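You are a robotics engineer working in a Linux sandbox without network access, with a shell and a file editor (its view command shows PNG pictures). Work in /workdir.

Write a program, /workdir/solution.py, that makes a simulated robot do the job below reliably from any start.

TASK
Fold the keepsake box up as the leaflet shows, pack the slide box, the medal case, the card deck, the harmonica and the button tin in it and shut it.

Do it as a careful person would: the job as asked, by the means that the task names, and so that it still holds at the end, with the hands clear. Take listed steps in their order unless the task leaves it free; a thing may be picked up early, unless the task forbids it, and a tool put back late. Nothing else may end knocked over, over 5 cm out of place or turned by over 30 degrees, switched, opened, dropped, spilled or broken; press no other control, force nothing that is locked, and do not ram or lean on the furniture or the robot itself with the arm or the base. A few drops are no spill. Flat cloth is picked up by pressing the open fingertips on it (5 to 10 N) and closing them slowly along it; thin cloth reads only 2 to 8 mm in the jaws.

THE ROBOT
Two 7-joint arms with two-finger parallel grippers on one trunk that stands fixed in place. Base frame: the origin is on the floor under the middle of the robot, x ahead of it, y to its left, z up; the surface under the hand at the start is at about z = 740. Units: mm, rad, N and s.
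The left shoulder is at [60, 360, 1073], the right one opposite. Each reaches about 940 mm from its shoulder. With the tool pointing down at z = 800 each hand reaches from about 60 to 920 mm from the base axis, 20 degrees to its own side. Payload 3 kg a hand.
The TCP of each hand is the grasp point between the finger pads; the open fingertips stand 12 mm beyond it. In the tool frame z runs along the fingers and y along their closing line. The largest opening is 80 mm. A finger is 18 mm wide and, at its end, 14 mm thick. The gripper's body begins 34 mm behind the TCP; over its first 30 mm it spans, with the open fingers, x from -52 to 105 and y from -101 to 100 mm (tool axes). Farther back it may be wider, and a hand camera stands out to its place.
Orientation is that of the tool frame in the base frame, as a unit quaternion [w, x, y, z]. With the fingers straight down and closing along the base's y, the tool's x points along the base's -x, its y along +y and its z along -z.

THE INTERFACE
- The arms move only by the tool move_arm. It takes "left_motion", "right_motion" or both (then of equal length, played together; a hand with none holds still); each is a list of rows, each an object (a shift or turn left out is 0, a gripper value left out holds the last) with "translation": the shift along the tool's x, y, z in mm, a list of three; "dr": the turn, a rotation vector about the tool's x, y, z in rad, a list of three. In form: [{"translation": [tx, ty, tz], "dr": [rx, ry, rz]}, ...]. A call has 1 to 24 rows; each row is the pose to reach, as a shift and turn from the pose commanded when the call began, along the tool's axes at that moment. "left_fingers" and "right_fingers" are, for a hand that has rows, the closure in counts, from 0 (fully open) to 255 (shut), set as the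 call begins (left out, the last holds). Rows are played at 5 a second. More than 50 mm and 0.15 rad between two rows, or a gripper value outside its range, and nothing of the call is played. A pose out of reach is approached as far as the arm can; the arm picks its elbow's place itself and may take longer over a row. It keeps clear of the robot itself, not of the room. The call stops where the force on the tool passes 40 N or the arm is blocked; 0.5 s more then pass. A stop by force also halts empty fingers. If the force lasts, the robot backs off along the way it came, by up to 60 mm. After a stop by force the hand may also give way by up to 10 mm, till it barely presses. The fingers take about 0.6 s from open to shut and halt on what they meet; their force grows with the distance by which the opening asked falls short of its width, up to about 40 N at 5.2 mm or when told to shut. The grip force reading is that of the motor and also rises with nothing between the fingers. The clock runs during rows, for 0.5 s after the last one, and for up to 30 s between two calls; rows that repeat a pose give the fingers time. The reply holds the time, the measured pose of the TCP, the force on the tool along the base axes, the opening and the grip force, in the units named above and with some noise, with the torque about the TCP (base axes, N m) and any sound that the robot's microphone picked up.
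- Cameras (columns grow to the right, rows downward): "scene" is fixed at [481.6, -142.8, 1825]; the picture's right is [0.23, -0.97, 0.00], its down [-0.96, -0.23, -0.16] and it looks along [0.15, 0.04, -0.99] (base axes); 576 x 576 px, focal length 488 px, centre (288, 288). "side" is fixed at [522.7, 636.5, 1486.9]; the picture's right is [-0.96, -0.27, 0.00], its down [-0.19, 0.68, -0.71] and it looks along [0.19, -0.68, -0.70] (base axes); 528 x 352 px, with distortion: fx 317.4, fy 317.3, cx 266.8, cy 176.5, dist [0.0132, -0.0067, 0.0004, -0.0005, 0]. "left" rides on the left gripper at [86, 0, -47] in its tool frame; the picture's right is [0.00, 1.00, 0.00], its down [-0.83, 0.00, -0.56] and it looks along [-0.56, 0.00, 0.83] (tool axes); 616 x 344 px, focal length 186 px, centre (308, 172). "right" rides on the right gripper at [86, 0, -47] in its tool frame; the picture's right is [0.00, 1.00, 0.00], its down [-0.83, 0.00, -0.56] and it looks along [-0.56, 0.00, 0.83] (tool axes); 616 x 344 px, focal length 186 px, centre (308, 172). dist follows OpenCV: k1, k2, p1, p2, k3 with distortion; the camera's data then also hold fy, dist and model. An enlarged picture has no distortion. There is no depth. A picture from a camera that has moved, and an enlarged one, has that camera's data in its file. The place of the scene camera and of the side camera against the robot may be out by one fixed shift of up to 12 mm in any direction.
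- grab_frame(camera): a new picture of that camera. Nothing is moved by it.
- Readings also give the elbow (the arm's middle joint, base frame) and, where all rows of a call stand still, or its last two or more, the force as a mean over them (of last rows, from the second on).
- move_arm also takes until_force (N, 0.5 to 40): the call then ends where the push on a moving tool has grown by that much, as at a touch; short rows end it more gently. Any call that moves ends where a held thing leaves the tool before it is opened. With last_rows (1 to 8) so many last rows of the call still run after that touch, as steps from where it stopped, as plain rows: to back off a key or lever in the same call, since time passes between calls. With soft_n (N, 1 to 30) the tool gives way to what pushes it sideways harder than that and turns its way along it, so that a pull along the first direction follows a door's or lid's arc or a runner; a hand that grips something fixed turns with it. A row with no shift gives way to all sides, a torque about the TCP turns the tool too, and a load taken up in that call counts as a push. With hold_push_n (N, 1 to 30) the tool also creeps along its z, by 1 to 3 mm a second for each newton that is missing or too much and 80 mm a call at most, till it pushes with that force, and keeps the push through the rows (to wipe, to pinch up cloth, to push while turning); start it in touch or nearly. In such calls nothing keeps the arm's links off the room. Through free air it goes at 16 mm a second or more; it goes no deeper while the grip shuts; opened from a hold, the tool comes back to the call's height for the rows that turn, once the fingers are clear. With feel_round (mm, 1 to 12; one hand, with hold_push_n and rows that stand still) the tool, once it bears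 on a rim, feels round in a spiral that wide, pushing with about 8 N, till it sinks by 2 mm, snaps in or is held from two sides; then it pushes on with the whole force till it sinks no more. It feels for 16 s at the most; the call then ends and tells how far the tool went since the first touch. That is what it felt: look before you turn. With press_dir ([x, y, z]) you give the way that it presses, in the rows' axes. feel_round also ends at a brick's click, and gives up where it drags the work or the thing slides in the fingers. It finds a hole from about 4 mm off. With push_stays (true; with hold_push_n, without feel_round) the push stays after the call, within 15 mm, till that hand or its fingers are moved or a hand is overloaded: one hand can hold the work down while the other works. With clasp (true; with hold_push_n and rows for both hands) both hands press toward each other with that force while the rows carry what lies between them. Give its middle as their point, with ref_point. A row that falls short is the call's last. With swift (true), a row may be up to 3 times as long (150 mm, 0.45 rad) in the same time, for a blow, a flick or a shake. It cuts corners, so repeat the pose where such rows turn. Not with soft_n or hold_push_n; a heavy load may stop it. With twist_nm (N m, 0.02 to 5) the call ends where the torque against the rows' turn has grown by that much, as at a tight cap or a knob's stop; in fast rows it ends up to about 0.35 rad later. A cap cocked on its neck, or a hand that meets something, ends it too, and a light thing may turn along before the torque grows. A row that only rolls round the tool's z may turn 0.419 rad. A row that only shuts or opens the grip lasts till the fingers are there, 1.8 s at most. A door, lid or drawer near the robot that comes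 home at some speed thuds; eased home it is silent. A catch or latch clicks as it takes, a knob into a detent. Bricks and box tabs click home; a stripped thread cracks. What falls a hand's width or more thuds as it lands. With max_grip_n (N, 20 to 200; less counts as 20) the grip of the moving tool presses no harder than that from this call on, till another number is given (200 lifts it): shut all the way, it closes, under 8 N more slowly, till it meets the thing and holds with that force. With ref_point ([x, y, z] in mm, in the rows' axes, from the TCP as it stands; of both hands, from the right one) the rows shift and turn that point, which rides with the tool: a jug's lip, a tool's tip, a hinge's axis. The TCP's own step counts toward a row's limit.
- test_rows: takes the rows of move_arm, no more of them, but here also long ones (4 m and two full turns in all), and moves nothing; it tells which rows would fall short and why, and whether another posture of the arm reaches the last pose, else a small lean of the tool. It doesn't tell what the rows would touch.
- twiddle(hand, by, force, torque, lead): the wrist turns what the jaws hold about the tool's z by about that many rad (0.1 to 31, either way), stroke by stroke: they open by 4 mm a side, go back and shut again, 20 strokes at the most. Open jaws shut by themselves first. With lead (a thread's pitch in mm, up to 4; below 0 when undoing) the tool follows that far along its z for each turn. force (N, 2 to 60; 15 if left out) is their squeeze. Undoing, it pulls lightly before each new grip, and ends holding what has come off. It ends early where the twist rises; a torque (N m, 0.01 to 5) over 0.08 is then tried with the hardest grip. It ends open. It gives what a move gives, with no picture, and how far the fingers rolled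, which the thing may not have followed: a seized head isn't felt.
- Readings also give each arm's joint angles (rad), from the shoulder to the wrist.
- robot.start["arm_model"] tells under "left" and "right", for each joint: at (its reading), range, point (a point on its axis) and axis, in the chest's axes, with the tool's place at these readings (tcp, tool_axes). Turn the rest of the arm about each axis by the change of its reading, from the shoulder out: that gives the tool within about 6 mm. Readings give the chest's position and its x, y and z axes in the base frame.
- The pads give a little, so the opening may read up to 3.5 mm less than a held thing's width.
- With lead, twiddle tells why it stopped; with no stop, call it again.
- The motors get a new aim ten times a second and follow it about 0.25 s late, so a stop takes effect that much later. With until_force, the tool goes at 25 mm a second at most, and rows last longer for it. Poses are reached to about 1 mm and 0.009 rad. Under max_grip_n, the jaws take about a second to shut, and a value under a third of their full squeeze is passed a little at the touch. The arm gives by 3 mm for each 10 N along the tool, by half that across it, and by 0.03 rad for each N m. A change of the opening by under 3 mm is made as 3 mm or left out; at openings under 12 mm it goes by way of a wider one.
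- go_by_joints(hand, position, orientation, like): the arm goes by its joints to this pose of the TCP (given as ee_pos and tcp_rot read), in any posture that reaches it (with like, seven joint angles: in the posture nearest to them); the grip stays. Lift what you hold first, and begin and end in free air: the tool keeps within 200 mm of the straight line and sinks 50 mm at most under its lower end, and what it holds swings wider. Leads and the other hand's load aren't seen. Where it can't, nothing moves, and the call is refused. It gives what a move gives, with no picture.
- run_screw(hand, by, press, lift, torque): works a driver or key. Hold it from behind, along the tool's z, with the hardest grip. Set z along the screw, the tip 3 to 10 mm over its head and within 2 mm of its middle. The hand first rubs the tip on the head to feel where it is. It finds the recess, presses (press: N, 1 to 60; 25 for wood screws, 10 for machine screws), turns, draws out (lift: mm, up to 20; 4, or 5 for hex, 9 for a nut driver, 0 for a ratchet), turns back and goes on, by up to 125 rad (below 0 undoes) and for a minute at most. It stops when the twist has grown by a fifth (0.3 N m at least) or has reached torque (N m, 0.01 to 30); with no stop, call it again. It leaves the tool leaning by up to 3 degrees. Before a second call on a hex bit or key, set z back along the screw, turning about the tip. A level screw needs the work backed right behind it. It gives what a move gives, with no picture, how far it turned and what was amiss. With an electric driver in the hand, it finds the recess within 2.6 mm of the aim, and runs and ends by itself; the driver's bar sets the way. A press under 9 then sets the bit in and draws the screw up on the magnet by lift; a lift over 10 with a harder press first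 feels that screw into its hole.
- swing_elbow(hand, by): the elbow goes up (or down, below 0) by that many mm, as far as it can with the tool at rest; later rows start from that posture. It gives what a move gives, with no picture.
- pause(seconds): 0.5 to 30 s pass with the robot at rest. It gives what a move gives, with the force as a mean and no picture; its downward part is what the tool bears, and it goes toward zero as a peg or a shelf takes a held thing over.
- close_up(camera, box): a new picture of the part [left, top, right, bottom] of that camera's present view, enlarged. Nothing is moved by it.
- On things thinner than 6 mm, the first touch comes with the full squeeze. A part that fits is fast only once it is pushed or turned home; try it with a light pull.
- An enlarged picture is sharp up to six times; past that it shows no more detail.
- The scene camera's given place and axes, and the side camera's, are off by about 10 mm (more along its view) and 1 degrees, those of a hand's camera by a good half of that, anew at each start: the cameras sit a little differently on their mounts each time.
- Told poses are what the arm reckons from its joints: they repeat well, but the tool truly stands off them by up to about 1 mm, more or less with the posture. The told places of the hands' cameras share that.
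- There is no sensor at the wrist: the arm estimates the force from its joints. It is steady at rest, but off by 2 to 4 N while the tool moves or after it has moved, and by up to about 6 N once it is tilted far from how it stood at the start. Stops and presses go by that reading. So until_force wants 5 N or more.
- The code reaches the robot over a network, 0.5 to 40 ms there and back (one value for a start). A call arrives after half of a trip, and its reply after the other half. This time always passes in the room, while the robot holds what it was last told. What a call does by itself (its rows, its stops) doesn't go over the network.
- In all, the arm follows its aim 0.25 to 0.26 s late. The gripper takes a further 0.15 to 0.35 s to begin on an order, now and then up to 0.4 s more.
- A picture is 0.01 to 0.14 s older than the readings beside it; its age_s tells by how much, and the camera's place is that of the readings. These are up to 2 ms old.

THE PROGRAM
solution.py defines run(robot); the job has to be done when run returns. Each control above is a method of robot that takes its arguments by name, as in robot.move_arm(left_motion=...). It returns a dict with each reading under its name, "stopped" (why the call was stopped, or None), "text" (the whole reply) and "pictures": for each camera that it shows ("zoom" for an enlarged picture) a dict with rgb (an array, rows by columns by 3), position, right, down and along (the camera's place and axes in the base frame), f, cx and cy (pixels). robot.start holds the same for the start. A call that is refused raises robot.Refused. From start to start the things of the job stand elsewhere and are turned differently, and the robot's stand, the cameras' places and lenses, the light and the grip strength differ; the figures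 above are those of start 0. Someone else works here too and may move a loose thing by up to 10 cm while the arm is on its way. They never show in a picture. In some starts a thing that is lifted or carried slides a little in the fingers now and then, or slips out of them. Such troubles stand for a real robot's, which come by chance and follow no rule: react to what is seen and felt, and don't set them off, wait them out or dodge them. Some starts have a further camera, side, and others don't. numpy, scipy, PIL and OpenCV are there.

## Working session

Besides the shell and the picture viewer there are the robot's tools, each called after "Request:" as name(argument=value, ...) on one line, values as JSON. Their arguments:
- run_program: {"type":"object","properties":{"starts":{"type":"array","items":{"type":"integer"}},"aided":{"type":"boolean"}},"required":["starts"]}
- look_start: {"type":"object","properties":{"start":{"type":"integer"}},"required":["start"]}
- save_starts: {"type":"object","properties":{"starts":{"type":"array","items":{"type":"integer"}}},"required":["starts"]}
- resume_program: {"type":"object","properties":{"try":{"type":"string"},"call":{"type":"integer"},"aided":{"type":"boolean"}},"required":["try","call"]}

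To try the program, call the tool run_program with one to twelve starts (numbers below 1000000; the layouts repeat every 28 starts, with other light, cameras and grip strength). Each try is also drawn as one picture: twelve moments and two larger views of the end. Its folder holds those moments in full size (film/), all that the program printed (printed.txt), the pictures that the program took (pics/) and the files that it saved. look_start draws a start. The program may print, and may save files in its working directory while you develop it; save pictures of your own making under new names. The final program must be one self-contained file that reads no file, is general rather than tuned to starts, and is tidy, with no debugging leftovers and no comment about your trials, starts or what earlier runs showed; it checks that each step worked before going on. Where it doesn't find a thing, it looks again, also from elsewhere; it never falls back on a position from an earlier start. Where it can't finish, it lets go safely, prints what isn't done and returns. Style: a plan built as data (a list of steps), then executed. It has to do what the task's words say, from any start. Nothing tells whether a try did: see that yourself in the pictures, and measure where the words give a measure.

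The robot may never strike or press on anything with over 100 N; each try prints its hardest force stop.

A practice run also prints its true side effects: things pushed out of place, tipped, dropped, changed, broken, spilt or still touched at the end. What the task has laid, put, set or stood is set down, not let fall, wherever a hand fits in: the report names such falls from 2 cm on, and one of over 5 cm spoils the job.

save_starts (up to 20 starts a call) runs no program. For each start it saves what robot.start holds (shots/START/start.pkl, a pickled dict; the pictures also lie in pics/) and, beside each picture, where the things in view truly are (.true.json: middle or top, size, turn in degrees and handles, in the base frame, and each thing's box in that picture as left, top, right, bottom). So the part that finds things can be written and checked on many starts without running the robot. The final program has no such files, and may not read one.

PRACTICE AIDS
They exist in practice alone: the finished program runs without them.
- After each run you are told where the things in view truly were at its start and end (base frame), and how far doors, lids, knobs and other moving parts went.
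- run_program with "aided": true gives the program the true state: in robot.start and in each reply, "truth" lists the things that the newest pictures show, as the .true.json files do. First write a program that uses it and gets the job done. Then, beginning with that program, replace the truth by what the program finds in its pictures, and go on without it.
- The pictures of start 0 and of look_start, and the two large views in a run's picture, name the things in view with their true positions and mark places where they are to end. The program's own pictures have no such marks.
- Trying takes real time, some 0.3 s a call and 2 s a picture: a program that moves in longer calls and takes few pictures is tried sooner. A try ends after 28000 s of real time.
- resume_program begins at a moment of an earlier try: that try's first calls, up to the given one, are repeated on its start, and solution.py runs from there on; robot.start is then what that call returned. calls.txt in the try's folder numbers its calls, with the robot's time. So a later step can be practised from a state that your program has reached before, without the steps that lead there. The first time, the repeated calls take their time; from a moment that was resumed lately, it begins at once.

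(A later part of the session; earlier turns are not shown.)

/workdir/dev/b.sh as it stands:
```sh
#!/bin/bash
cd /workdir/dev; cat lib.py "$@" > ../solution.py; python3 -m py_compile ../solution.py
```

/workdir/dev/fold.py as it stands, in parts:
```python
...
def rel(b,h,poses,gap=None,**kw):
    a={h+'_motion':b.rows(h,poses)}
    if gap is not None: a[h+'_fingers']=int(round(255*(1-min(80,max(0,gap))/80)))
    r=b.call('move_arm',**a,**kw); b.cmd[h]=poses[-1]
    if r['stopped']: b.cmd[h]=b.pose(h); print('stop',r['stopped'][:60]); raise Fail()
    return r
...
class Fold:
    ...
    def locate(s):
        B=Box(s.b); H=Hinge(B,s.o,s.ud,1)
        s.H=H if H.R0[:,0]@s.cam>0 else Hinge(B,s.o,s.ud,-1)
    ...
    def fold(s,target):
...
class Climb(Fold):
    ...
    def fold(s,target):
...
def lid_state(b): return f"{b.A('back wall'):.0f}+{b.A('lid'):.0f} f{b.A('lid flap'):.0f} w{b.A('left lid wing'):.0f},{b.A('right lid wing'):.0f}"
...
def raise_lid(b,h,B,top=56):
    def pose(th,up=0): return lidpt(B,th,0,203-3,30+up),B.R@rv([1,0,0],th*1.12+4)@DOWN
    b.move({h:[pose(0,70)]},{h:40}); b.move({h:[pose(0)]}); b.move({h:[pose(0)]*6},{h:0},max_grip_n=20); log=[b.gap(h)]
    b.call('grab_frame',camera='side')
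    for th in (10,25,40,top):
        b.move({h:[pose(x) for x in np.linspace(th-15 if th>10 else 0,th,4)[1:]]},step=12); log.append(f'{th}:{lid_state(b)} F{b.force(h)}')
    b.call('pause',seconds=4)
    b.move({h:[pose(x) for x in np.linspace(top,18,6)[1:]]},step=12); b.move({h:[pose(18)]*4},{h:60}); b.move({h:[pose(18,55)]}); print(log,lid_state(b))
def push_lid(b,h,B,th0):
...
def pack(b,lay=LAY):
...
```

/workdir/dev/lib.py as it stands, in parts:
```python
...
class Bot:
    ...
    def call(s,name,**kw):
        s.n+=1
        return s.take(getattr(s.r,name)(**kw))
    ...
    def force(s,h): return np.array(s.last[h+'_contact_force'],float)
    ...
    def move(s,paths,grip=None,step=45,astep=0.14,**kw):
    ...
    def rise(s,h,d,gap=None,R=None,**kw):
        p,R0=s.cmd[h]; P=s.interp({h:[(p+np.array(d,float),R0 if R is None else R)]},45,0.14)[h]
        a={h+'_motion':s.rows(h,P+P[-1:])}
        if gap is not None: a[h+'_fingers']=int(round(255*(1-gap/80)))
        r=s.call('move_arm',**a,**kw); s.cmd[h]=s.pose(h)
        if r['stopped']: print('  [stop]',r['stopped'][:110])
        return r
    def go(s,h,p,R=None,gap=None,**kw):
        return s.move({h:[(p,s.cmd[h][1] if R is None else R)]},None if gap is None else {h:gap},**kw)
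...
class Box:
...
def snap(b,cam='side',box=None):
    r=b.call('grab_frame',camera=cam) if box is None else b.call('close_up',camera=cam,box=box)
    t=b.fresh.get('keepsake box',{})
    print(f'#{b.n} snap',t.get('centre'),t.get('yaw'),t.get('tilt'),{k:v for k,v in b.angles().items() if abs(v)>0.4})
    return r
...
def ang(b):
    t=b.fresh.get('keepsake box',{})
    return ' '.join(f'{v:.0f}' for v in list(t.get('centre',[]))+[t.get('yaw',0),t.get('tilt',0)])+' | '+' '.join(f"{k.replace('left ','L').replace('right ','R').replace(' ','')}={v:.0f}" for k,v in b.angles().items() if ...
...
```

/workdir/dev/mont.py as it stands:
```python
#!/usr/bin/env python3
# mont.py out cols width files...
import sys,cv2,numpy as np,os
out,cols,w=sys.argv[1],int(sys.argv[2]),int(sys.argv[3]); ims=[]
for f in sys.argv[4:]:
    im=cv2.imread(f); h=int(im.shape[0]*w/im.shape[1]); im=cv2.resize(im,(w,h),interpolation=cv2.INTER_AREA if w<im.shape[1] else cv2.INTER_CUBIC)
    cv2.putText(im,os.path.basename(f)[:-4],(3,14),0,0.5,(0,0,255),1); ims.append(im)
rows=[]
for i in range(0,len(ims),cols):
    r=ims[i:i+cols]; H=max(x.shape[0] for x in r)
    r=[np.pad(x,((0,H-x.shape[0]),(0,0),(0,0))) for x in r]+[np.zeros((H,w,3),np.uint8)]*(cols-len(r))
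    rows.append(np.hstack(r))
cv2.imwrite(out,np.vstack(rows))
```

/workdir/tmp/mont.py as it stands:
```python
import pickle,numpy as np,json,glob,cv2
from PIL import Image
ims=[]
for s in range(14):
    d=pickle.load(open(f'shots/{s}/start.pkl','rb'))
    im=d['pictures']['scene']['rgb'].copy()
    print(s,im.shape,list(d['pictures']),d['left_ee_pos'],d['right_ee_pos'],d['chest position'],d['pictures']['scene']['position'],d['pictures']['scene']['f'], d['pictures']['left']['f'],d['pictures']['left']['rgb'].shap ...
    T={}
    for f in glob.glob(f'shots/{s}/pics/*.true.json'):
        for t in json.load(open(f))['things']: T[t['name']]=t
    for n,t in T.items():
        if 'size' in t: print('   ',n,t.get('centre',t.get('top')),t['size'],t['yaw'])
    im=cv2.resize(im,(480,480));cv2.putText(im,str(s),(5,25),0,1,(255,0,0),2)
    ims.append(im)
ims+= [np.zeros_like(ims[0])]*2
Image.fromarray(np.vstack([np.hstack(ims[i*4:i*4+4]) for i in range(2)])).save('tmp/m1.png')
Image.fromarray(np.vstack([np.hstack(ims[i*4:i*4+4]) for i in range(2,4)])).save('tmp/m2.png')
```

Request:
resume_program(try="071_start10", call=1033, aided=true)

```text
start 10: the program ran to its end; ended at 1489 s after 40 calls; force stops 0; side effects: keep box lid is still touched; picture: runs/073_start10/film.png
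truly, at the start (base frame, mm): keepsake box middle [622.0, -43.0, 741.0], turned -4.0 degrees; slide box middle [656.0, 464.0, 750.0], turned 52.0 degrees; keepsake box inside top [622.0, -42.0, 743.0], turned -4.0 degrees; medal case middle [811.0, 419.0, 750.0], turned -10.0 degrees; card deck middle [537.0, -503.0, 749.0], turned -175.0 degrees; harmonica middle [652.0, -360.0, 749.0], turned 114.0 degrees; button tin middle [883.0, -291.0, 750.0], turned -138.0 degrees; keepsake box inner wall middle [607.0, -232.0, 741.0], turned to 0.0 degrees (shut 90.0, open 0.0); keepsake box left front ear middle [485.0, -166.0, 741.0], turned to -0.0 degrees (shut 90.0, open 0.0); keepsake box wall top middle [610.0, -204.0, 741.0], turned to -0.0 degrees (shut 90.0, open 0.0); keepsake box left back ear middle [505.0, 97.0, 741.0], turned to 0.0 degrees (shut 90.0, open 0.0); keepsake box back wall middle [632.0, 88.0, 741.0], turned to -0.0 degrees (shut 90.0, open 0.0); keepsake box front wall middle [612.0, -175.0, 741.0], turned to -0.0 degrees (shut 90.0, open 0.0); keepsake box left lid wing middle [524.0, 227.0, 741.0], turned to 0.0 degrees (shut 90.0, open 0.0); keepsake box lid middle [641.0, 215.0, 741.0], turned to 0.0 degrees (shut 90.0, open 0.0); keepsake box left side middle [495.0, -34.0, 741.0], turned to 0.0 degrees (shut 90.0, open 0.0)
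truly, at the end (base frame, mm): keepsake box middle [629.0, -16.0, 741.0], turned 2.0 degrees; slide box middle [670.0, -51.0, 753.0], turned -88.0 degrees; keepsake box inside top [629.0, -14.0, 743.0], turned 2.0 degrees; medal case middle [672.0, 30.0, 753.0], turned -88.0 degrees; card deck middle [592.0, -50.0, 752.0], turned -178.0 degrees; harmonica middle [591.0, 52.0, 752.0], turned -178.0 degrees; button tin middle [585.0, 7.0, 753.0], turned -45.0 degrees; keepsake box lid flap middle [632.0, -90.0, 871.0], turned to 95.7 degrees (shut 90.0, open 0.0); keepsake box lid middle [628.0, 7.0, 841.0], turned to 67.1 degrees (shut 90.0, open 0.0); keepsake box wall top middle [634.0, -119.0, 793.0], turned to 86.6 degrees (shut 90.0, open 0.0); keepsake box left lid wing middle [534.0, -10.0, 825.0], turned to 94.5 degrees (shut 90.0, open 0.0); keepsake box right lid wing middle [725.0, -2.0, 825.0], turned to 91.8 degrees (shut 90.0, open 0.0); keepsake box inner wall middle [633.0, -115.0, 768.0], turned to 92.6 degrees (shut 90.0, open 0.0); keepsake box front wall middle [634.0, -122.0, 767.0], turned to 89.4 degrees (shut 90.0, open 0.0); keepsake box right front ear middle [706.0, -116.0, 767.0], turned to 89.6 degrees (shut 90.0, open 0.0); keepsake box left side middle [528.0, -20.0, 767.0], turned to 89.4 degrees (shut 90.0, open 0.0)
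truly, parts that move: keepsake box inner wall turns from 90 (shut) to 0 (open) degrees: 0 at the start, 0 to 92.6 on the way, 92.6 at the end; keepsake box left front ear turns from 90 (shut) to 0 (open) degrees: -0 at the start, -0 to -0 on the way, -0 at the end; keepsake box wall top turns from 90 (shut) to 0 (open) degrees: -0 at the start, -0 to 86.6 on the way, 86.6 at the end; keepsake box left back ear turns from 90 (shut) to 0 (open) degrees: 0 at the start, 0 to 89.5 on the way, 89.5 at the end; keepsake box back wall turns from 90 (shut) to 0 (open) degrees: -0 at the start, -0 to 88 on the way, 88 at the end; keepsake box front wall turns from 90 (shut) to 0 (open) degrees: -0 at the start, -0 to 89.4 on the way, 89.4 at the end; keepsake box left lid wing turns from 90 (shut) to 0 (open) degrees: 0 at the start, 0 to 94.6 on the way, 94.5 at the end; keepsake box lid turns from 90 (shut) to 0 (open) degrees: 0 at the start, 0 to 91.5 on the way, 67.1 at the end
CALL 1
[3.0, '10:6+5 f94 w95,92 F[ 1.4  1.1 -1.7]', '25:15+13 f94 w95,92 F[ 1.5 -1.1 -2.3]', '40:27+15 f96 w95,92 F[ 3.3  0.7 -1.7]', '55:40+18 f97 w94,92 F[ 3.5  0.1 -1. ]'] 12+3 f95 w94,92
CALL 14 629 -16 741 2 0 | lidflap=95 lid=3 Rlidwing=92 Llidwing=94 backwall=12 Rbackear=86 Lbackear=85 walltop=87 frontwall=89
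(np.float64(50.0), 0, 179, 45, 0) 40+14 f95 w94,92 [-1.3  0.1 -2.6] [ 0.5  0.7 -0.4] 
(90, 0, 179, 25.0) 78+15 f95 w94,92 [-1.3  1.1 -0.3] [ 1.2  0.  -0.4] 
(90, 12, 179, 25) 88+15 f95 w94,92 [-1.2  1.8 -2. ] [1.  0.3 0. ] 
629 -16 741 2 0 | lidflap=95 lid=15 Llidwing=94 Rlidwing=92 backwall=88 Lbackear=89 Rbackear=90 Rside=89 Lside=89
CALL 22
(90, 64, 179, 25) nan+64 f95 w94,92 [-0.3 -0.7 -0.3] [ 1.3 -0.4 -0.7] 
(90, 74, 179, 25) nan+75 f95 w94,92 [-1.1  0.3 -0.3] [ 1.1 -0.5 -0.6] 
CALL 25 629 -16 741 2 0 | lidflap=95 lid=75 walltop=87 innerwall=93 frontwall=89 Llidwing=94 Rlidwing=92 Rfrontear=90 Lside=89
(90, 77, 179, 25) nan+78 f96 w94,92 [-1.1 -1.4  0.1] [ 1.1 -0.2 -0.5] 
(90, 80, 179, 25) nan+81 f96 w94,92 [-1.3 -0.2 -0.4] [ 0.9 -0.1 -0.6] 
(90, 83, 179, 25) nan+85 f96 w94,92 [-0.2  0.6 -0.7] [ 0.8 -0.1 -0.5] 
(90, 85, 179, 25) nan+87 f96 w94,92 [-1.2  0.2 -0.4] [ 0.8  0.  -0.4] 
(90, 87, 179, 25) nan+89 f96 w94,92 [-0.8  0.4 -0.1] [ 1.   0.  -0.4] 
(90, 89, 179, 25) nan+91 f96 w94,92 [-0.9  0.4  0.7] [ 1.1  0.1 -0.5] 
(90, 90, 179, 25) nan+92 f96 w94,92 [-2.   0.7  4.7] [ 1.   0.1 -0.4] 
(90, 90.5, 179, 25) nan+92 f96 w94,92 [-3.   1.3  7.3] [ 0.9 -0.2 -0.4] 
(90, 91, 179, 25) nan+92 f96 w94,92 [-4.6  2.  11.3] [ 1.1 -0.1 -0.4] 
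(90, 91.5, 179, 25) nan+92 f96 w94,92 [-5.3  2.2 13.1] [ 1.  -0.2 -0.4] 
CALL 37 629 -16 741 2 0 | walltop=87 lidflap=96 innerwall=93 frontwall=89 lid=92 Rfrontear=90 Llidwing=94 Rlidwing=92 Lside=89
(90, 86, 179, 25) nan+89 f96 w94,92 [-1.4  0.4 -0.5] [ 0.9 -0.2 -0.5] 
(90, 60, 179, 25) nan+67 f96 w94,92 [-1.2  0.1 -2.4] [ 1.2  0.4 -0.6] 
629 -16 741 2 0 | lidflap=96 lid=67 walltop=87 Llidwing=94 Rlidwing=92 innerwall=93 frontwall=89 Rfrontear=90 Lside=89
```

View /workdir/runs/073_start10/film.png

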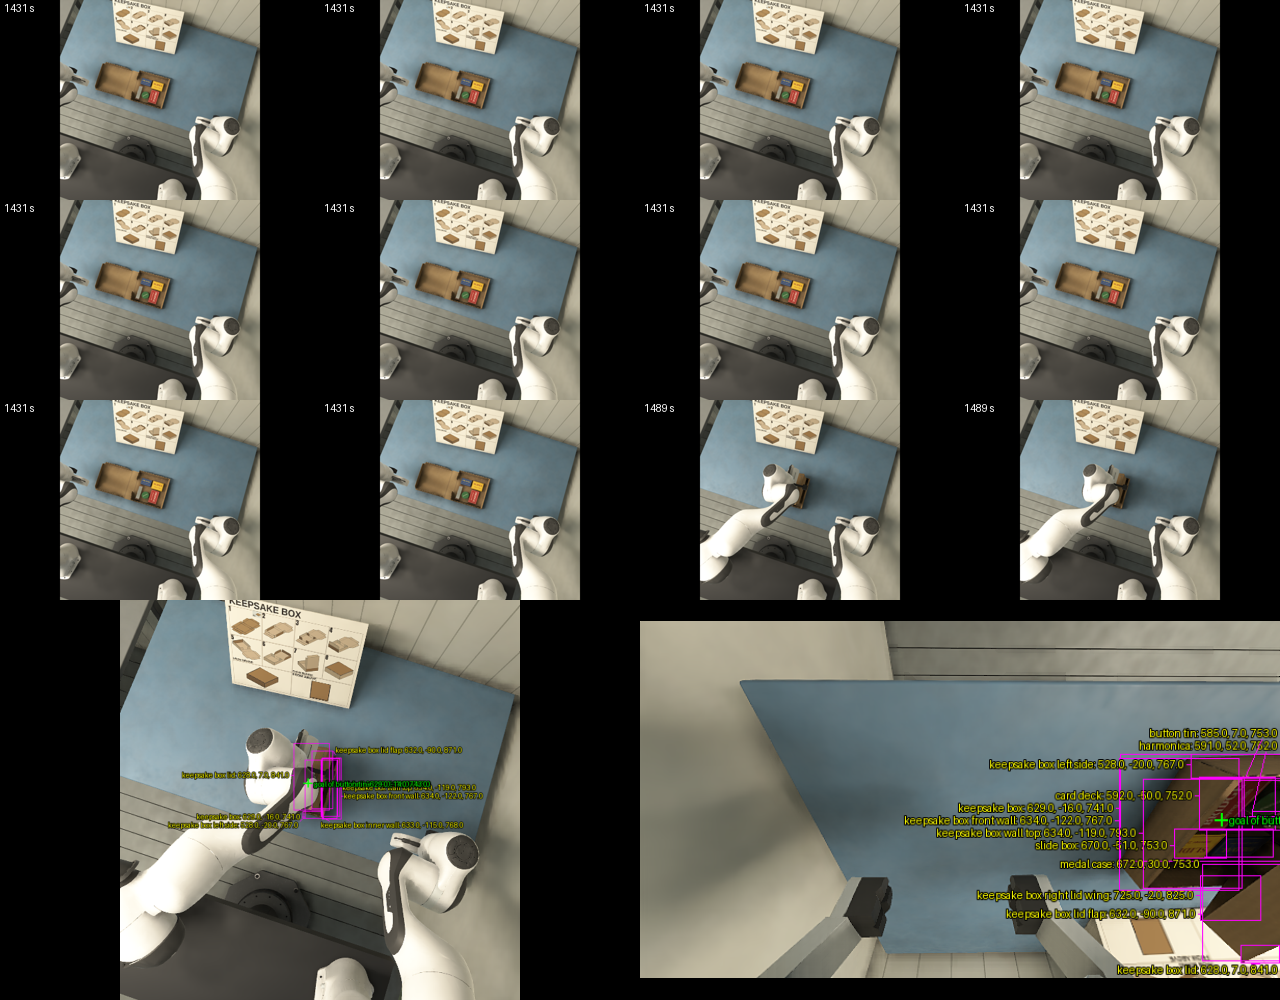

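```bash
cd /workdir
ls tmp pics | head -80; ls runs | head -12; ls runs/00*/pics | head -40
```

```text
pics:

tmp:
geo.py
k1.py
lay.py
m.png
m1.png
m2.png
mont.py
r2.py
rect.py
v.png
002_start0
004_start0
005_start0
006_start0
007_start0
008_start0
009_start0
010_start5
011_start5
012_start5
013_start5
014_start5
runs/002_start0/pics:
000_left.json
000_left.png
000_right.json
000_right.png
000_scene.json
000_scene.png
000_side.json
000_side.png
001_zoom.json
001_zoom.png
002_zoom.json
002_zoom.png
003_zoom.json
003_zoom.png
004_zoom.json
004_zoom.png
005_zoom.json
005_zoom.png
006_zoom.json
006_zoom.png
007_zoom.json
007_zoom.png
008_zoom.json
008_zoom.png

runs/004_start0/pics:
000_left.json
000_left.png
000_right.json
000_right.png
000_scene.json
000_scene.png
000_side.json
000_side.png
004_zoom.json
004_zoom.png
006_zoom.json
006_zoom.png
009_zoom.json
```

```bash
cd /workdir; python3 dev/mont.py tmp/m.png 3 520 runs/002_start0/pics/00[1-8]_zoom.png; sed -n '/1033/,$p' runs/073_start10/calls.txt | tr '\n' ';' | sed 's/move_arm/m/g'
```

```text
724 1033.8 s m;725 1034.7 s m;726 1035.6 s m;727 1036.5 s m;728 1037.6 s m;729 1038.6 s m;730 1039.5 s m;731 1040.8 s m;732 1041.7 s m;733 1042.7 s m;734 1043.6 s m;735 1044.7 s m;736 1045.8 s m;737 1046.7 s m;738 1047.8 s m;739 1048.8 s m;740 1049.9 s m;741 1051.0 s m;742 1052.6 s m;743 1053.5 s m;744 1055.0 s m;745 1055.9 s m;746 1057.0 s m;747 1057.9 s m;748 1058.9 s m;749 1060.2 s m;750 1061.1 s m;751 1062.0 s m;752 1063.0 s m;753 1064.1 s m;754 1065.2 s m;755 1066.3 s m;756 1072.2 s m;757 1073.3 s m;758 1074.5 s m;759 1075.8 s m;760 1076.7 s m;761 1078.2 s m;762 1079.1 s m;763 1080.2 s m;764 1081.1 s m;765 1082.0 s m;766 1083.4 s m;767 1084.3 s m;768 1085.2 s m;769 1086.1 s m;770 1087.3 s m;771 1088.4 s m;772 1089.5 s m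;773 1090.6 s m;774 1091.7 s m;775 1092.8 s m;776 1093.8 s m;777 1094.9 s m;778 1096.0 s m;779 1096.9 s m;780 1097.9 s m;781 1099.0 s m;782 1100.1 s m;783 1101.0 s m;784 1102.0 s m;785 1103.0 s m;786 1107.5 s pause;787 1108.6 s m;788 1109.5 s m;789 1110.4 s m;790 1111.5 s m;791 1114.5 s m;792 1114.5 s grab_frame;793 1115.2 s m;794 1116.3 s m;795 1117.2 s m;796 1118.2 s m;797 1119.5 s m;798 1120.4 s m;799 1121.3 s m;800 1122.2 s m;801 1123.4 s m;802 1124.5 s m;803 1130.4 s m;804 1131.5 s m;805 1132.6 s m;806 1133.8 s m;807 1134.9 s m;808 1136.0 s m;809 1137.1 s m;810 1138.2 s m;811 1139.2 s m;812 1140.3 s m;813 1141.4 s m;814 1143.0 s m;815 1144.1 s m;816 1145.3 s m;817 1146.4 s m;818 1150.9 s pause;819 1152.0 s m;820 1152.9 s m;821 1154.0 s m;822 1155.3 s m;823 1156.5 s m;824 1157.4 s m;825 1158.3 s m;826 1159.6 s m;827 1160.5 s m;828 1161.5 s m;829 1162.4 s m;830 1163.5 s m;831 1164.6 s m;832 1165.7 s m;833 1166.9 s m;834 1168.0 s m;835 1169.1 s m;836 1170.2 s m;837 1171.1 s m;838 1172.2 s m;839 1173.2 s m;840 1174.1 s m;841 1175.2 s m;842 1176.3 s m;843 1177.3 s m;844 1178.2 s m;845 1179.1 s m;846 1180.0 s m;847 1180.9 s m;848 1185.4 s pause;849 1188.0 s m;850 1188.9 s m;851 1190.3 s m;852 1191.9 s m;853 1193.0 s m;854 1193.9 s m;855 1194.8 s m;856 1195.8 s m;857 1196.9 s m;858 1198.0 s m;859 1199.1 s m;860 1200.2 s m;861 1201.4 s m;862 1202.5 s m;863 1203.6 s m;864 1208.1 s pause;865 1209.2 s m;866 1211.2 s m;867 1212.3 s m;868 1213.2 s m;869 1214.2 s m;870 1215.5 s m;871 1216.6 s m;872 1217.5 s m;873 1218.4 s m;874 1219.3 s m;875 1220.5 s m;876 1221.6 s m;877 1222.7 s m;878 1223.8 s m;879 1224.9 s m;880 1226.5 s m;881 1228.0 s m;882 1229.1 s m;883 1230.8 s m;884 1235.3 s pause;885 1236.4 s m;886 1237.5 s m;887 1238.6 s m;888 1239.6 s m;889 1241.0 s m;890 1242.1 s m;891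 1243.4 s m;892 1243.4 s grab_frame;893 1243.5 s grab_frame;894 1246.4 s m;895 1246.4 s grab_frame;896 1247.2 s m;897 1248.3 s m;898 1249.2 s m;899 1250.1 s m;900 1251.0 s m;901 1252.2 s m;902 1253.3 s m;903 1254.4 s m;904 1255.5 s m;905 1256.6 s m;906 1257.8 s m;907 1258.9 s m;908 1263.4 s pause;909 1264.5 s m;910 1266.7 s m;911 1267.8 s m;912 1268.7 s m;913 1270.2 s m;914 1271.5 s m;915 1272.6 s m;916 1273.5 s m;917 1274.4 s m;918 1275.4 s m;919 1276.5 s m;920 1277.6 s m;921 1278.7 s m;922 1279.8 s m;923 1281.2 s m;924 1282.7 s m;925 1284.0 s m;926 1285.1 s m;927 1289.6 s pause;928 1290.7 s m;929 1291.9 s m;930 1293.0 s m;931 1293.9 s m;932 1295.3 s m;933 1296.5 s m;934 1298.0 s m;935 1298.0 s grab_frame;936 1298.0 s grab_frame;937 1300.9 s m;938 1300.9 s grab_frame;939 1302.0 s m;940 1305.1 s m;941 1306.2 s m;942 1307.3 s pause;943 1309.9 s m;944 1309.9 s grab_frame;945 1311.2 s m;946 1311.9 s m;947 1313.9 s m;948 1315.5 s m;949 1315.6 s grab_frame;950 1318.3 s m;951 1318.3 s grab_frame;952 1321.4 s m;953 1321.4 s grab_frame;954 1322.5 s m;955 1326.1 s m;956 1327.2 s m;957 1328.3 s pause;958 1330.8 s m;959 1330.8 s grab_frame;960 1332.2 s m;961 1332.9 s m;962 1334.4 s m;963 1335.9 s m;964 1335.9 s grab_frame;965 1339.4 s m;966 1339.4 s grab_frame;967 1341.4 s m;968 1341.4 s grab_frame;969 1342.5 s m;970 1345.2 s m;971 1346.4 s m;972 1347.5 s pause;973 1351.7 s m;974 1351.8 s grab_frame;975 1353.1 s m;976 1353.8 s m;977 1355.7 s m;978 1357.2 s m;979 1357.3 s grab_frame;980 1360.0 s m;981 1360.0 s grab_frame;982 1362.4 s m;983 1362.4 s grab_frame;984 1363.6 s m;985 1366.1 s m;986 1367.2 s m;987 1368.3 s pause;988 1371.8 s m;989 1371.8 s grab_frame;990 1373.9 s m;991 1374.6 s m;992 1376.1 s m;993 1377.7 s m;994 1377.7 s grab_frame;995 1380.8 s m;996 1380.8 s grab_frame;997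 1383.6 s m;998 1383.6 s grab_frame;999 1384.5 s m;1000 1385.9 s m;1001 1386.8 s m;1002 1387.9 s pause;1003 1391.1 s m;1004 1391.1 s grab_frame;1005 1393.2 s m;1006 1393.9 s m;1007 1395.8 s m;1008 1397.4 s m;1009 1397.4 s grab_frame;1010 1401.1 s m;1011 1401.1 s grab_frame;1012 1401.1 s grab_frame;1013 1404.2 s m;1014 1406.3 s m;1015 1408.4 s m;1016 1410.7 s m;1017 1411.8 s m;1018 1411.9 s grab_frame;1019 1413.0 s m;1020 1413.0 s grab_frame;1021 1414.1 s m;1022 1417.0 s m;1023 1418.2 s m;1024 1419.3 s pause;1025 1422.2 s m;1026 1422.2 s grab_frame;1027 1423.7 s m;1028 1424.4 s m;1029 1426.1 s m;1030 1427.7 s m;1031 1427.7 s grab_frame;1032 1430.6 s m;1033 1430.6 s grab_frame;1034 1430.6 s grab_frame;1035 1432.0 s m;1036 1432.9 s m;1037 1436.0 s m;1038 1436.0 s grab_frame;1039 1437.8 s m;1040 1439.5 s m;1041 1441.2 s m;1042 1442.9 s m;1043 1447.5 s pause;1044 1451.0 s m;1045 1452.9 s m;1046 1453.8 s m;1047 1453.8 s grab_frame;1048 1455.0 s m;1049 1459.1 s m;1050 1460.0 s m;1051 1460.0 s grab_frame;1052 1463.7 s m;1053 1466.7 s m;1054 1468.0 s m;1055 1468.0 s grab_frame;1056 1471.3 s m;1057 1472.5 s m;1058 1472.5 s grab_frame;1059 1473.4 s m;1060 1474.3 s m;1061 1475.2 s m;1062 1476.2 s m;1063 1477.1 s m;1064 1478.0 s m;1065 1478.7 s m;1066 1479.5 s m;1067 1480.2 s m;1068 1480.9 s m;1069 1480.9 s grab_frame;1070 1485.4 s pause;1071 1486.5 s m;1072 1488.9 s m;1073 1488.9 s grab_frame;
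```

View /workdir/tmp/m.png

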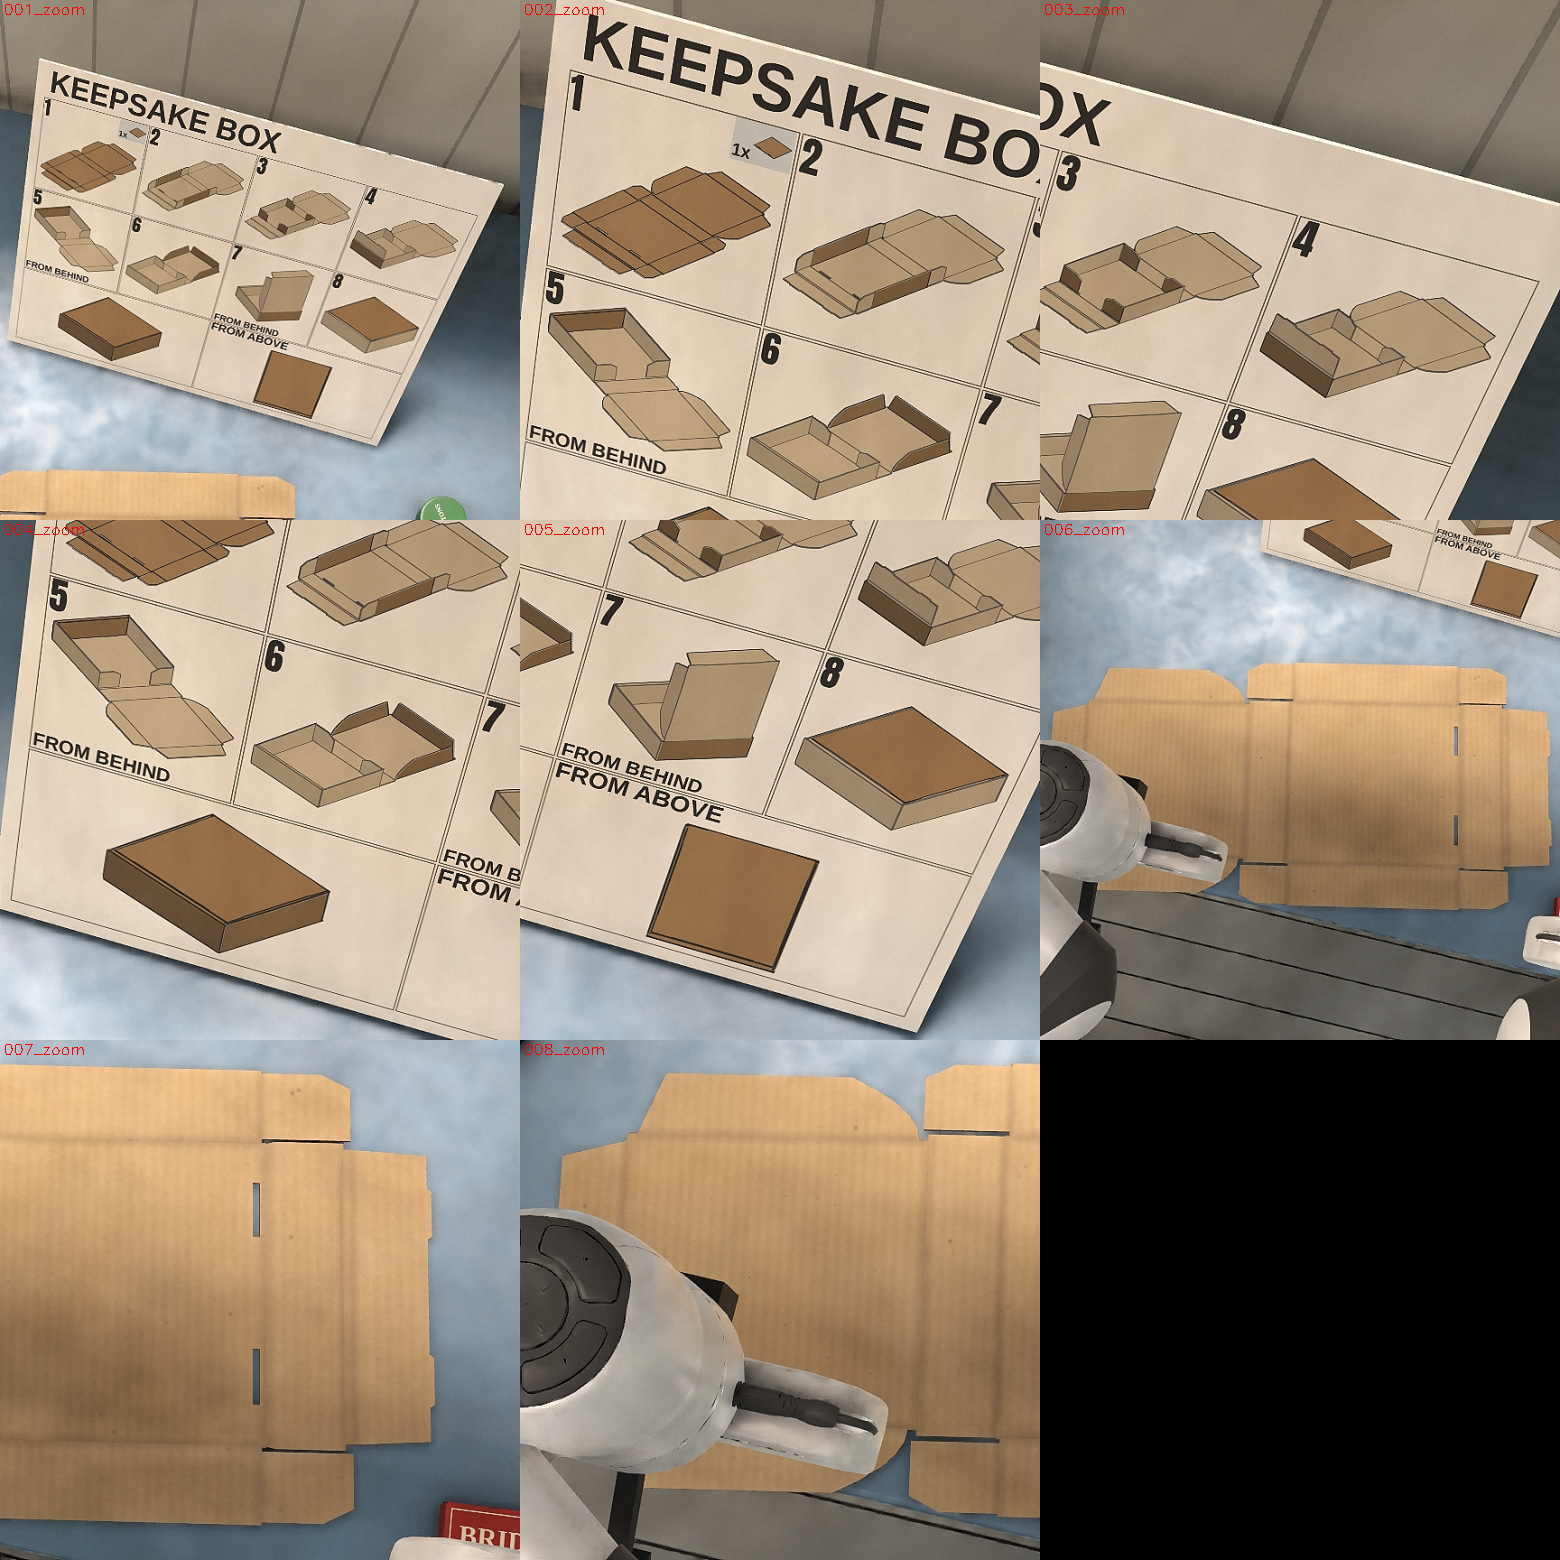

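```bash
cd /workdir; cat > dev/e27.py <<'E'
def run(robot):
    b=Bot(robot); h='left'
    b.call('grab_frame',camera='side'); print(ang(b))
    for k in range(7):
        b.rise(h,[0,0,-1.6]); print(b.force(h),lid_state(b),b.last.get('heard'))
        if b.force(h)[2]>30: break
    b.call('pause',seconds=25); print(ang(b),b.last.get('heard'))
    for d in (8,5,10,20,40,40,60):
        b.rise(h,[0,d*0.3,d]); print(d,b.force(h),lid_state(b))
    b.rise(h,[0,150,50]); b.call('grab_frame',camera='side'); print(ang(b)); b.call('grab_frame',camera='left'); print(ang(b))
E
dev/b.sh fold.py e27.py
```

```text
(no output)
```

Request:
resume_program(try="073_start10", call=1068, aided=true)

```text
start 10: the program ran to its end; ended at 1520 s after 18 calls; force stops 0; side effects: none; picture: runs/074_start10/film.png
truly, at the start (base frame, mm): keepsake box middle [622.0, -43.0, 741.0], turned -4.0 degrees; slide box middle [656.0, 464.0, 750.0], turned 52.0 degrees; keepsake box inside top [622.0, -42.0, 743.0], turned -4.0 degrees; medal case middle [811.0, 419.0, 750.0], turned -10.0 degrees; card deck middle [537.0, -503.0, 749.0], turned -175.0 degrees; harmonica middle [652.0, -360.0, 749.0], turned 114.0 degrees; button tin middle [883.0, -291.0, 750.0], turned -138.0 degrees; keepsake box inner wall middle [607.0, -232.0, 741.0], turned to 0.0 degrees (shut 90.0, open 0.0); keepsake box left front ear middle [485.0, -166.0, 741.0], turned to -0.0 degrees (shut 90.0, open 0.0); keepsake box wall top middle [610.0, -204.0, 741.0], turned to -0.0 degrees (shut 90.0, open 0.0); keepsake box left back ear middle [505.0, 97.0, 741.0], turned to 0.0 degrees (shut 90.0, open 0.0); keepsake box back wall middle [632.0, 88.0, 741.0], turned to -0.0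 degrees (shut 90.0, open 0.0); keepsake box front wall middle [612.0, -175.0, 741.0], turned to -0.0 degrees (shut 90.0, open 0.0); keepsake box left lid wing middle [524.0, 227.0, 741.0], turned to 0.0 degrees (shut 90.0, open 0.0); keepsake box lid middle [641.0, 215.0, 741.0], turned to 0.0 degrees (shut 90.0, open 0.0); keepsake box left side middle [495.0, -34.0, 741.0], turned to 0.0 degrees (shut 90.0, open 0.0)
truly, at the end (base frame, mm): keepsake box middle [629.0, -14.0, 741.0], turned 2.0 degrees; slide box middle [670.0, -49.0, 753.0], turned -88.0 degrees; keepsake box inside top [629.0, -12.0, 743.0], turned 2.0 degrees; medal case middle [672.0, 32.0, 753.0], turned -88.0 degrees; card deck middle [592.0, -49.0, 752.0], turned -178.0 degrees; harmonica middle [591.0, 54.0, 752.0], turned -178.0 degrees; button tin middle [585.0, 9.0, 753.0], turned -45.0 degrees; keepsake box lid middle [628.0, 12.0, 846.0], turned to 64.4 degrees (shut 90.0, open 0.0); keepsake box right lid wing middle [725.0, 3.0, 831.0], turned to 91.5 degrees (shut 90.0, open 0.0); keepsake box left lid wing middle [533.0, -5.0, 831.0], turned to 94.3 degrees (shut 90.0, open 0.0); keepsake box lid flap middle [632.0, -83.0, 881.0], turned to 95.8 degrees (shut 90.0, open 0.0); keepsake box back wall middle [625.0, 95.0, 767.0], turned to 83.4 degrees (shut 90.0, open 0.0); keepsake box right back ear middle [698.0, 92.0, 767.0], turned to 89.2 degrees (shut 90.0, open 0.0); keepsake box right side middle [731.0, -10.0, 767.0], turned to 89.5 degrees (shut 90.0, open 0.0); keepsake box left side middle [528.0, -18.0, 767.0], turned to 89.5 degrees (shut 90.0, open 0.0); keepsake box wall top middle [633.0, -117.0, 793.0], turned to 86.5 degrees (shut 90.0, open 0.0)
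truly, parts that move: keepsake box inner wall turns from 90 (shut) to 0 (open) degrees: 0 at the start, 0 to 92.6 on the way, 92.6 at the end; keepsake box left front ear turns from 90 (shut) to 0 (open) degrees: -0 at the start, -0 to -0 on the way, -0 at the end; keepsake box wall top turns from 90 (shut) to 0 (open) degrees: -0 at the start, -0 to 86.6 on the way, 86.5 at the end; keepsake box left back ear turns from 90 (shut) to 0 (open) degrees: 0 at the start, 0 to 89.5 on the way, 89.2 at the end; keepsake box back wall turns from 90 (shut) to 0 (open) degrees: -0 at the start, -0 to 88 on the way, 83.4 at the end; keepsake box front wall turns from 90 (shut) to 0 (open) degrees: -0 at the start, -0 to 89.4 on the way, 89.4 at the end; keepsake box left lid wing turns from 90 (shut) to 0 (open) degrees: 0 at the start, 0 to 94.6 on the way, 94.3 at the end; keepsake box lid turns from 90 (shut) to 0 (open) degrees: 0 at the start, 0 to 92.3 on the way, 64.4 at the end
629 -16 741 2 0 | walltop=87 lidflap=96 innerwall=93 frontwall=89 lid=92 Rfrontear=90 Llidwing=94 Rlidwing=92 Lside=89
[-6.6  3.1 17.1] nan+91 f96 w94,92 None
[-7.1  3.5 19.1] nan+91 f96 w94,92 None
[-8.6  4.1 22.8] nan+91 f96 w94,92 None
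[-9.3  4.5 24.7] nan+91 f96 w94,92 None
[-10.8   5.2  28.5] nan+91 f96 w94,92 None
[-11.2   5.8  30.5] nan+91 f96 w94,92 None
630 -16 741 2 0 | walltop=86 lidflap=102 innerwall=93 frontwall=89 lid=92 Rfrontear=90 Llidwing=94 Rlidwing=92 Lside=90 None
8 [-0.5 -3.5 13.8] nan+92 f102 w94,92
5 [ 0.8 -2.9  4.2] nan+92 f101 w94,92
10 [-1.4  0.2 -1.7] nan+92 f96 w94,92
20 [-0.8  0.4 -1.5] nan+85 f96 w94,92
40 [ 0.   0.2 -1. ] nan+72 f96 w94,92
40 [-0.3 -1.1 -1.1] nan+64 f96 w94,92
60 [-1.2 -0.4 -1.5] nan+64 f96 w94,92
629 -14 741 2 0 | lid=64 Rlidwing=92 Llidwing=94 lidflap=96 backwall=83 Rbackear=89 Lbackear=89 Rside=90 Lside=90
629 -14 741 2 0 | lid=64 Rlidwing=92 Llidwing=94 lidflap=96 backwall=83 Rbackear=89 Lbackear=89 Rside=90 Lside=90
```

```bash
cd /workdir
for r in 068 069 070 071; do d=$(ls -d runs/${r}_* | head -1); echo == $d; sed -n '/^def run/,$p' $d/solution.py; done; cut -c1-200 runs/069_start10/printed.txt | grep -E "rest|CALL" | head -40
```

```text
== runs/068_start3
def run(robot):
    b=Bot(robot); b.k=2.5; Climb.verbose=True; Climb.tail=5
    b.go('left',[500,420,950]); b.go('right',[500,-420,950]); b.call('grab_frame',camera='scene')
    for name,cam,h in (('right side',[0,-1,0],'right'),('left side',[0,-1,0],'right'),('right lid wing',[0,1,0],'left'),('left lid wing',[0,1,0],'left')):
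      F=Climb(b,h,name,cam)
      b.move({h:[F.H.pose(45,80,0,110)]},{h:80}); b.call('grab_frame',camera=h);F.locate()
      F.fold(33)
      b.rise(h,[0,0,60],gap=80)
      if name=='left side': b.go('right',[500,-420,950])
== runs/069_start10
def run(robot):
    b=Bot(robot); b.k=2.5; h='left'; Climb.tail=4
    b.call('grab_frame',camera='scene')
    F=Climb(b,h,'left lid wing',[0,1,0])
    b.move({h:[F.H.pose(45,80,0,110)]},{h:80}); b.call('grab_frame',camera=h);F.locate()
    F.fold(94); b.rise(h,[0,0,60],gap=80); b.go(h,[500,420,950]); b.call('grab_frame',camera='scene'); print('CALL',b.n)
    B=Box(b); grip_front(b,'right',B); raise_lid(b,h,B); b.call('grab_frame',camera='side'); print('CALL',b.n)
    pose,leg=push_lid(b,h,B,b.A('back wall')+b.A('lid'))
    b.call('grab_frame',camera='side'); print('CALL',b.n)
    b.move({'right':[b.cmd['right']]*3},{'right':35}); b.rise('right',[0,-15,40]); b.go('right',[520,-400,900])
    leg([(90,phi,183,25) for phi in (48,56,64)]); b.call('grab_frame',camera='side'); print('CALL',b.n)
    for phi in (70,75,78,81,84,87,89,90,90.5,91):
        leg([(90,phi,183,25)],6)
        if b.force(h)[2]>15: break
    b.call('grab_frame',camera='side'); b.call('pause',seconds=4)
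    leg([(90,80,183,25)],6);leg([(90,60,183,25)],10); b.call('grab_frame',camera='side')
== runs/070_start10
def run(robot):
    b=Bot(robot); h='left'
    pack(b); b.call('grab_frame',camera='scene'); print('CALL',b.n)
    B=Box(b); grip_front(b,'right',B); raise_lid(b,h,B,42); b.call('grab_frame',camera='side'); print('CALL',b.n)
    pose,leg=push_lid(b,h,B,20)
    b.move({'right':[b.cmd['right']]*3},{'right':35}); b.rise('right',[0,0,25]); b.move({'right':[tuck(b,'right',B,-170,110,30),tuck(b,'right',B,-135,73)]},{'right':0})
    b.call('grab_frame',camera='right'); print('CALL',b.n)
    leg([(90,phi,183,25) for phi in (32,40,48,56,64)]); leg([(90,phi,183,25) for phi in (70,74)]); b.call('grab_frame',camera='right'); print('CALL',b.n)
    for y in (-105,-98,-92):
        b.move({'right':[tuck(b,'right',B,y,73)]},step=6); print(y,lid_state(b),ang(b)[:16])
    leg([(90,phi,183,25) for phi in (77,80,82)],4); b.call('grab_frame',camera='right'); print('CALL',b.n)
    b.move({'right':[tuck(b,'right',B,-125,73)]},step=10); print(lid_state(b))
    for phi in (85,87,89,90,90.5,91,91.5):
        leg([(90,phi,183,25)],6)
        if b.force(h)[2]>20: break
    b.call('grab_frame',camera='side'); b.call('pause',seconds=4)
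    leg([(90,86,183,25)],6);leg([(90,60,183,25)],10); b.call('grab_frame',camera='side')
== runs/071_start10
def run(robot):
    b=Bot(robot); h='left'
    pack(b,LAY[-1:]); b.call('grab_frame',camera='scene'); print('CALL',b.n)
    B=Box(b); grip_front(b,'right',B); raise_lid(b,h,B,46); b.call('grab_frame',camera='side'); print('CALL',b.n)
    pose,leg=push_lid(b,h,B,20)
    b.move({'right':[b.cmd['right']]*3},{'right':35}); b.rise('right',[0,0,25]); b.move({'right':[tuck(b,'right',B,-170,110,30),tuck(b,'right',B,-135,73)]},{'right':0})
    b.call('grab_frame',camera='right'); print('CALL',b.n)
    leg([(90,phi,183,25) for phi in (22,32,40,48,56,64)]); leg([(90,phi,183,25) for phi in (70,74)]); b.call('grab_frame',camera='right'); print('CALL',b.n)
    for y in (-105,-98,-92):
        b.move({'right':[tuck(b,'right',B,y,73)]},step=6); print(y,lid_state(b),ang(b)[:16])
    leg([(90,phi,183,25) for phi in (77,80,82)],4); b.call('grab_frame',camera='right'); print('CALL',b.n)
    b.move({'right':[tuck(b,'right',B,-125,73)]},step=10); print(lid_state(b))
    for phi in (85,87,89,90,90.5,91,91.5):
        leg([(90,phi,183,25)],6)
        if b.force(h)[2]>20: break
    b.call('grab_frame',camera='side'); b.call('pause',seconds=4)
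    leg([(90,86,183,25)],6);leg([(90,60,183,25)],10); b.call('grab_frame',camera='side')
  rest 71.6 [628.0, -17.0, 742.0]
  rest 94.6 [629.0, -16.0, 742.0]
CALL 43
CALL 59
CALL 67
CALL 72
```

```bash
cd /workdir; for r in 065 066; do d=$(ls -d runs/${r}_* | head -1); echo == $d; sed -n '/^def run/,$p' $d/solution.py; grep -E "rest|CALL" $d/printed.txt | cut -c1-200; wc -l $d/calls.txt; done; grep -n grab runs/071_start10/calls.txt | awk -F'[: ]' '$2>540 && $2<900 {printf "%s(%s) ",$2,$3}'
```

```text
== runs/065_start10
def run(robot):
    b=Bot(robot); b.k=2.5; h='left'
    b.go('right',[550,-330,950]); b.rise(h,[0,0,110]); b.call('grab_frame',camera='scene')
    for name,cam,am in (('lid flap',[-1,0,0],165),('right lid wing',[0,1,0],160),('left lid wing',[0,1,0],160)):
      F=Climb(b,h,name,cam)
      b.move({h:[F.H.pose(45,80,0,110)]},{h:80}); b.call('grab_frame',camera=h);F.locate()
      for k in range(3):
        b.move({h:[F.H.pose(45,80,0,70)]},{h:80})
        if F.a()<27: F.climb()
      b.rise(h,[0,0,60],gap=80)
    b.go(h,[500,420,950]); snap(b,'scene')
  rest 31.9 [632.0, -10.0, 742.0]
  rest 26.2 [626.0, -10.0, 742.0]
  rest 27.0 [619.0, -10.0, 742.0]
  rest 13.6 [619.0, -9.0, 742.0]
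  rest 51.1 [631.0, -12.0, 742.0]
690 runs/065_start10/calls.txt
== runs/066_start10
def run(robot):
    b=Bot(robot); b.k=2.5; h='left'
    b.go('right',[550,-330,950]); b.rise(h,[0,0,110]); b.call('grab_frame',camera='scene')
    for name,cam,am in (('right lid wing',[0,1,0],94),('left lid wing',[0,1,0],94),('lid flap',[-1,0,0],98)):
      F=Climb(b,h,name,cam)
      b.move({h:[F.H.pose(45,80,0,110)]},{h:80}); b.call('grab_frame',camera=h);F.locate()
      F.fold(am)
      b.rise(h,[0,0,60],gap=80)
    b.go(h,[500,420,950]); snap(b,'scene')
  rest 8.3 [632.0, -8.0, 742.0]
  rest 11.3 [626.0, -8.0, 742.0]
  rest 18.3 [623.0, -8.0, 742.0]
  rest 50.7 [616.0, -7.0, 741.0]
  rest 92.0 [614.0, -8.0, 742.0]
  rest 6.7 [614.0, -7.0, 742.0]
  rest 16.8 [617.0, -8.0, 742.0]
  rest 17.2 [620.0, -8.0, 742.0]
  rest 20.8 [623.0, -9.0, 742.0]
  rest 21.3 [626.0, -9.0, 742.0]
  rest 38.1 [626.0, -9.0, 742.0]
  rest 16.9 [626.0, -12.0, 742.0]
  rest 39.1 [624.0, -14.0, 742.0]
  rest 68.6 [625.0, -16.0, 742.0]
  rest 95.9 [627.0, -16.0, 742.0]
892 runs/066_start10/calls.txt
543(810.2) 546(813.3) 548(814.8) 667(963.0) 792(1114.5) 892(1243.4) 893(1243.5) 895(1246.4) 
```

```bash
cd /workdir
cat > dev/e28.py <<'E'
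def run(robot):
    b=Bot(robot); b.k=2.5; h='left'; Climb.tail=3
    b.go('right',[550,-330,950]); b.rise(h,[0,0,110]); b.call('grab_frame',camera='scene')
    for name,cam,am in (('right lid wing',[0,1,0],68),('left lid wing',[0,1,0],68),('lid flap',[-1,0,0],98)):
      F=Climb(b,h,name,cam)
      b.move({h:[F.H.pose(45,80,0,110)]},{h:80}); b.call('grab_frame',camera=h);F.locate()
      F.fold(am)
      b.rise(h,[0,0,60],gap=80)
    b.go(h,[500,420,950]); snap(b,'scene'); pack(b)
    b.call('grab_frame',camera='scene'); print('CALL',b.n)
    B=Box(b); raise_lid(b,h,B,55); b.call('grab_frame',camera='side'); B=Box(b)
    b.rise(h,[0,30,40])
    pose,leg=push_lid(b,h,B,10); b.call('grab_frame',camera='side'); print('CALL',b.n)
    for phi in (30,45,55,64,70,74,78,82,86,89,90,90.5,91):
        b.move({h:[pose(90,phi,179,25)]},step=8); print(phi,np.round(b.force(h)).astype(int),ang(b).replace('lid','').replace('wall','')[:90])
        if b.force(h)[2]>12: break
    b.call('pause',seconds=4)
    b.rise(h,[0,10,60]); b.rise(h,[0,150,100]); b.call('pause',seconds=10); b.call('grab_frame',camera='side'); print(ang(b))
E
dev/b.sh fold.py e28.py
```

```text
(no output)
```

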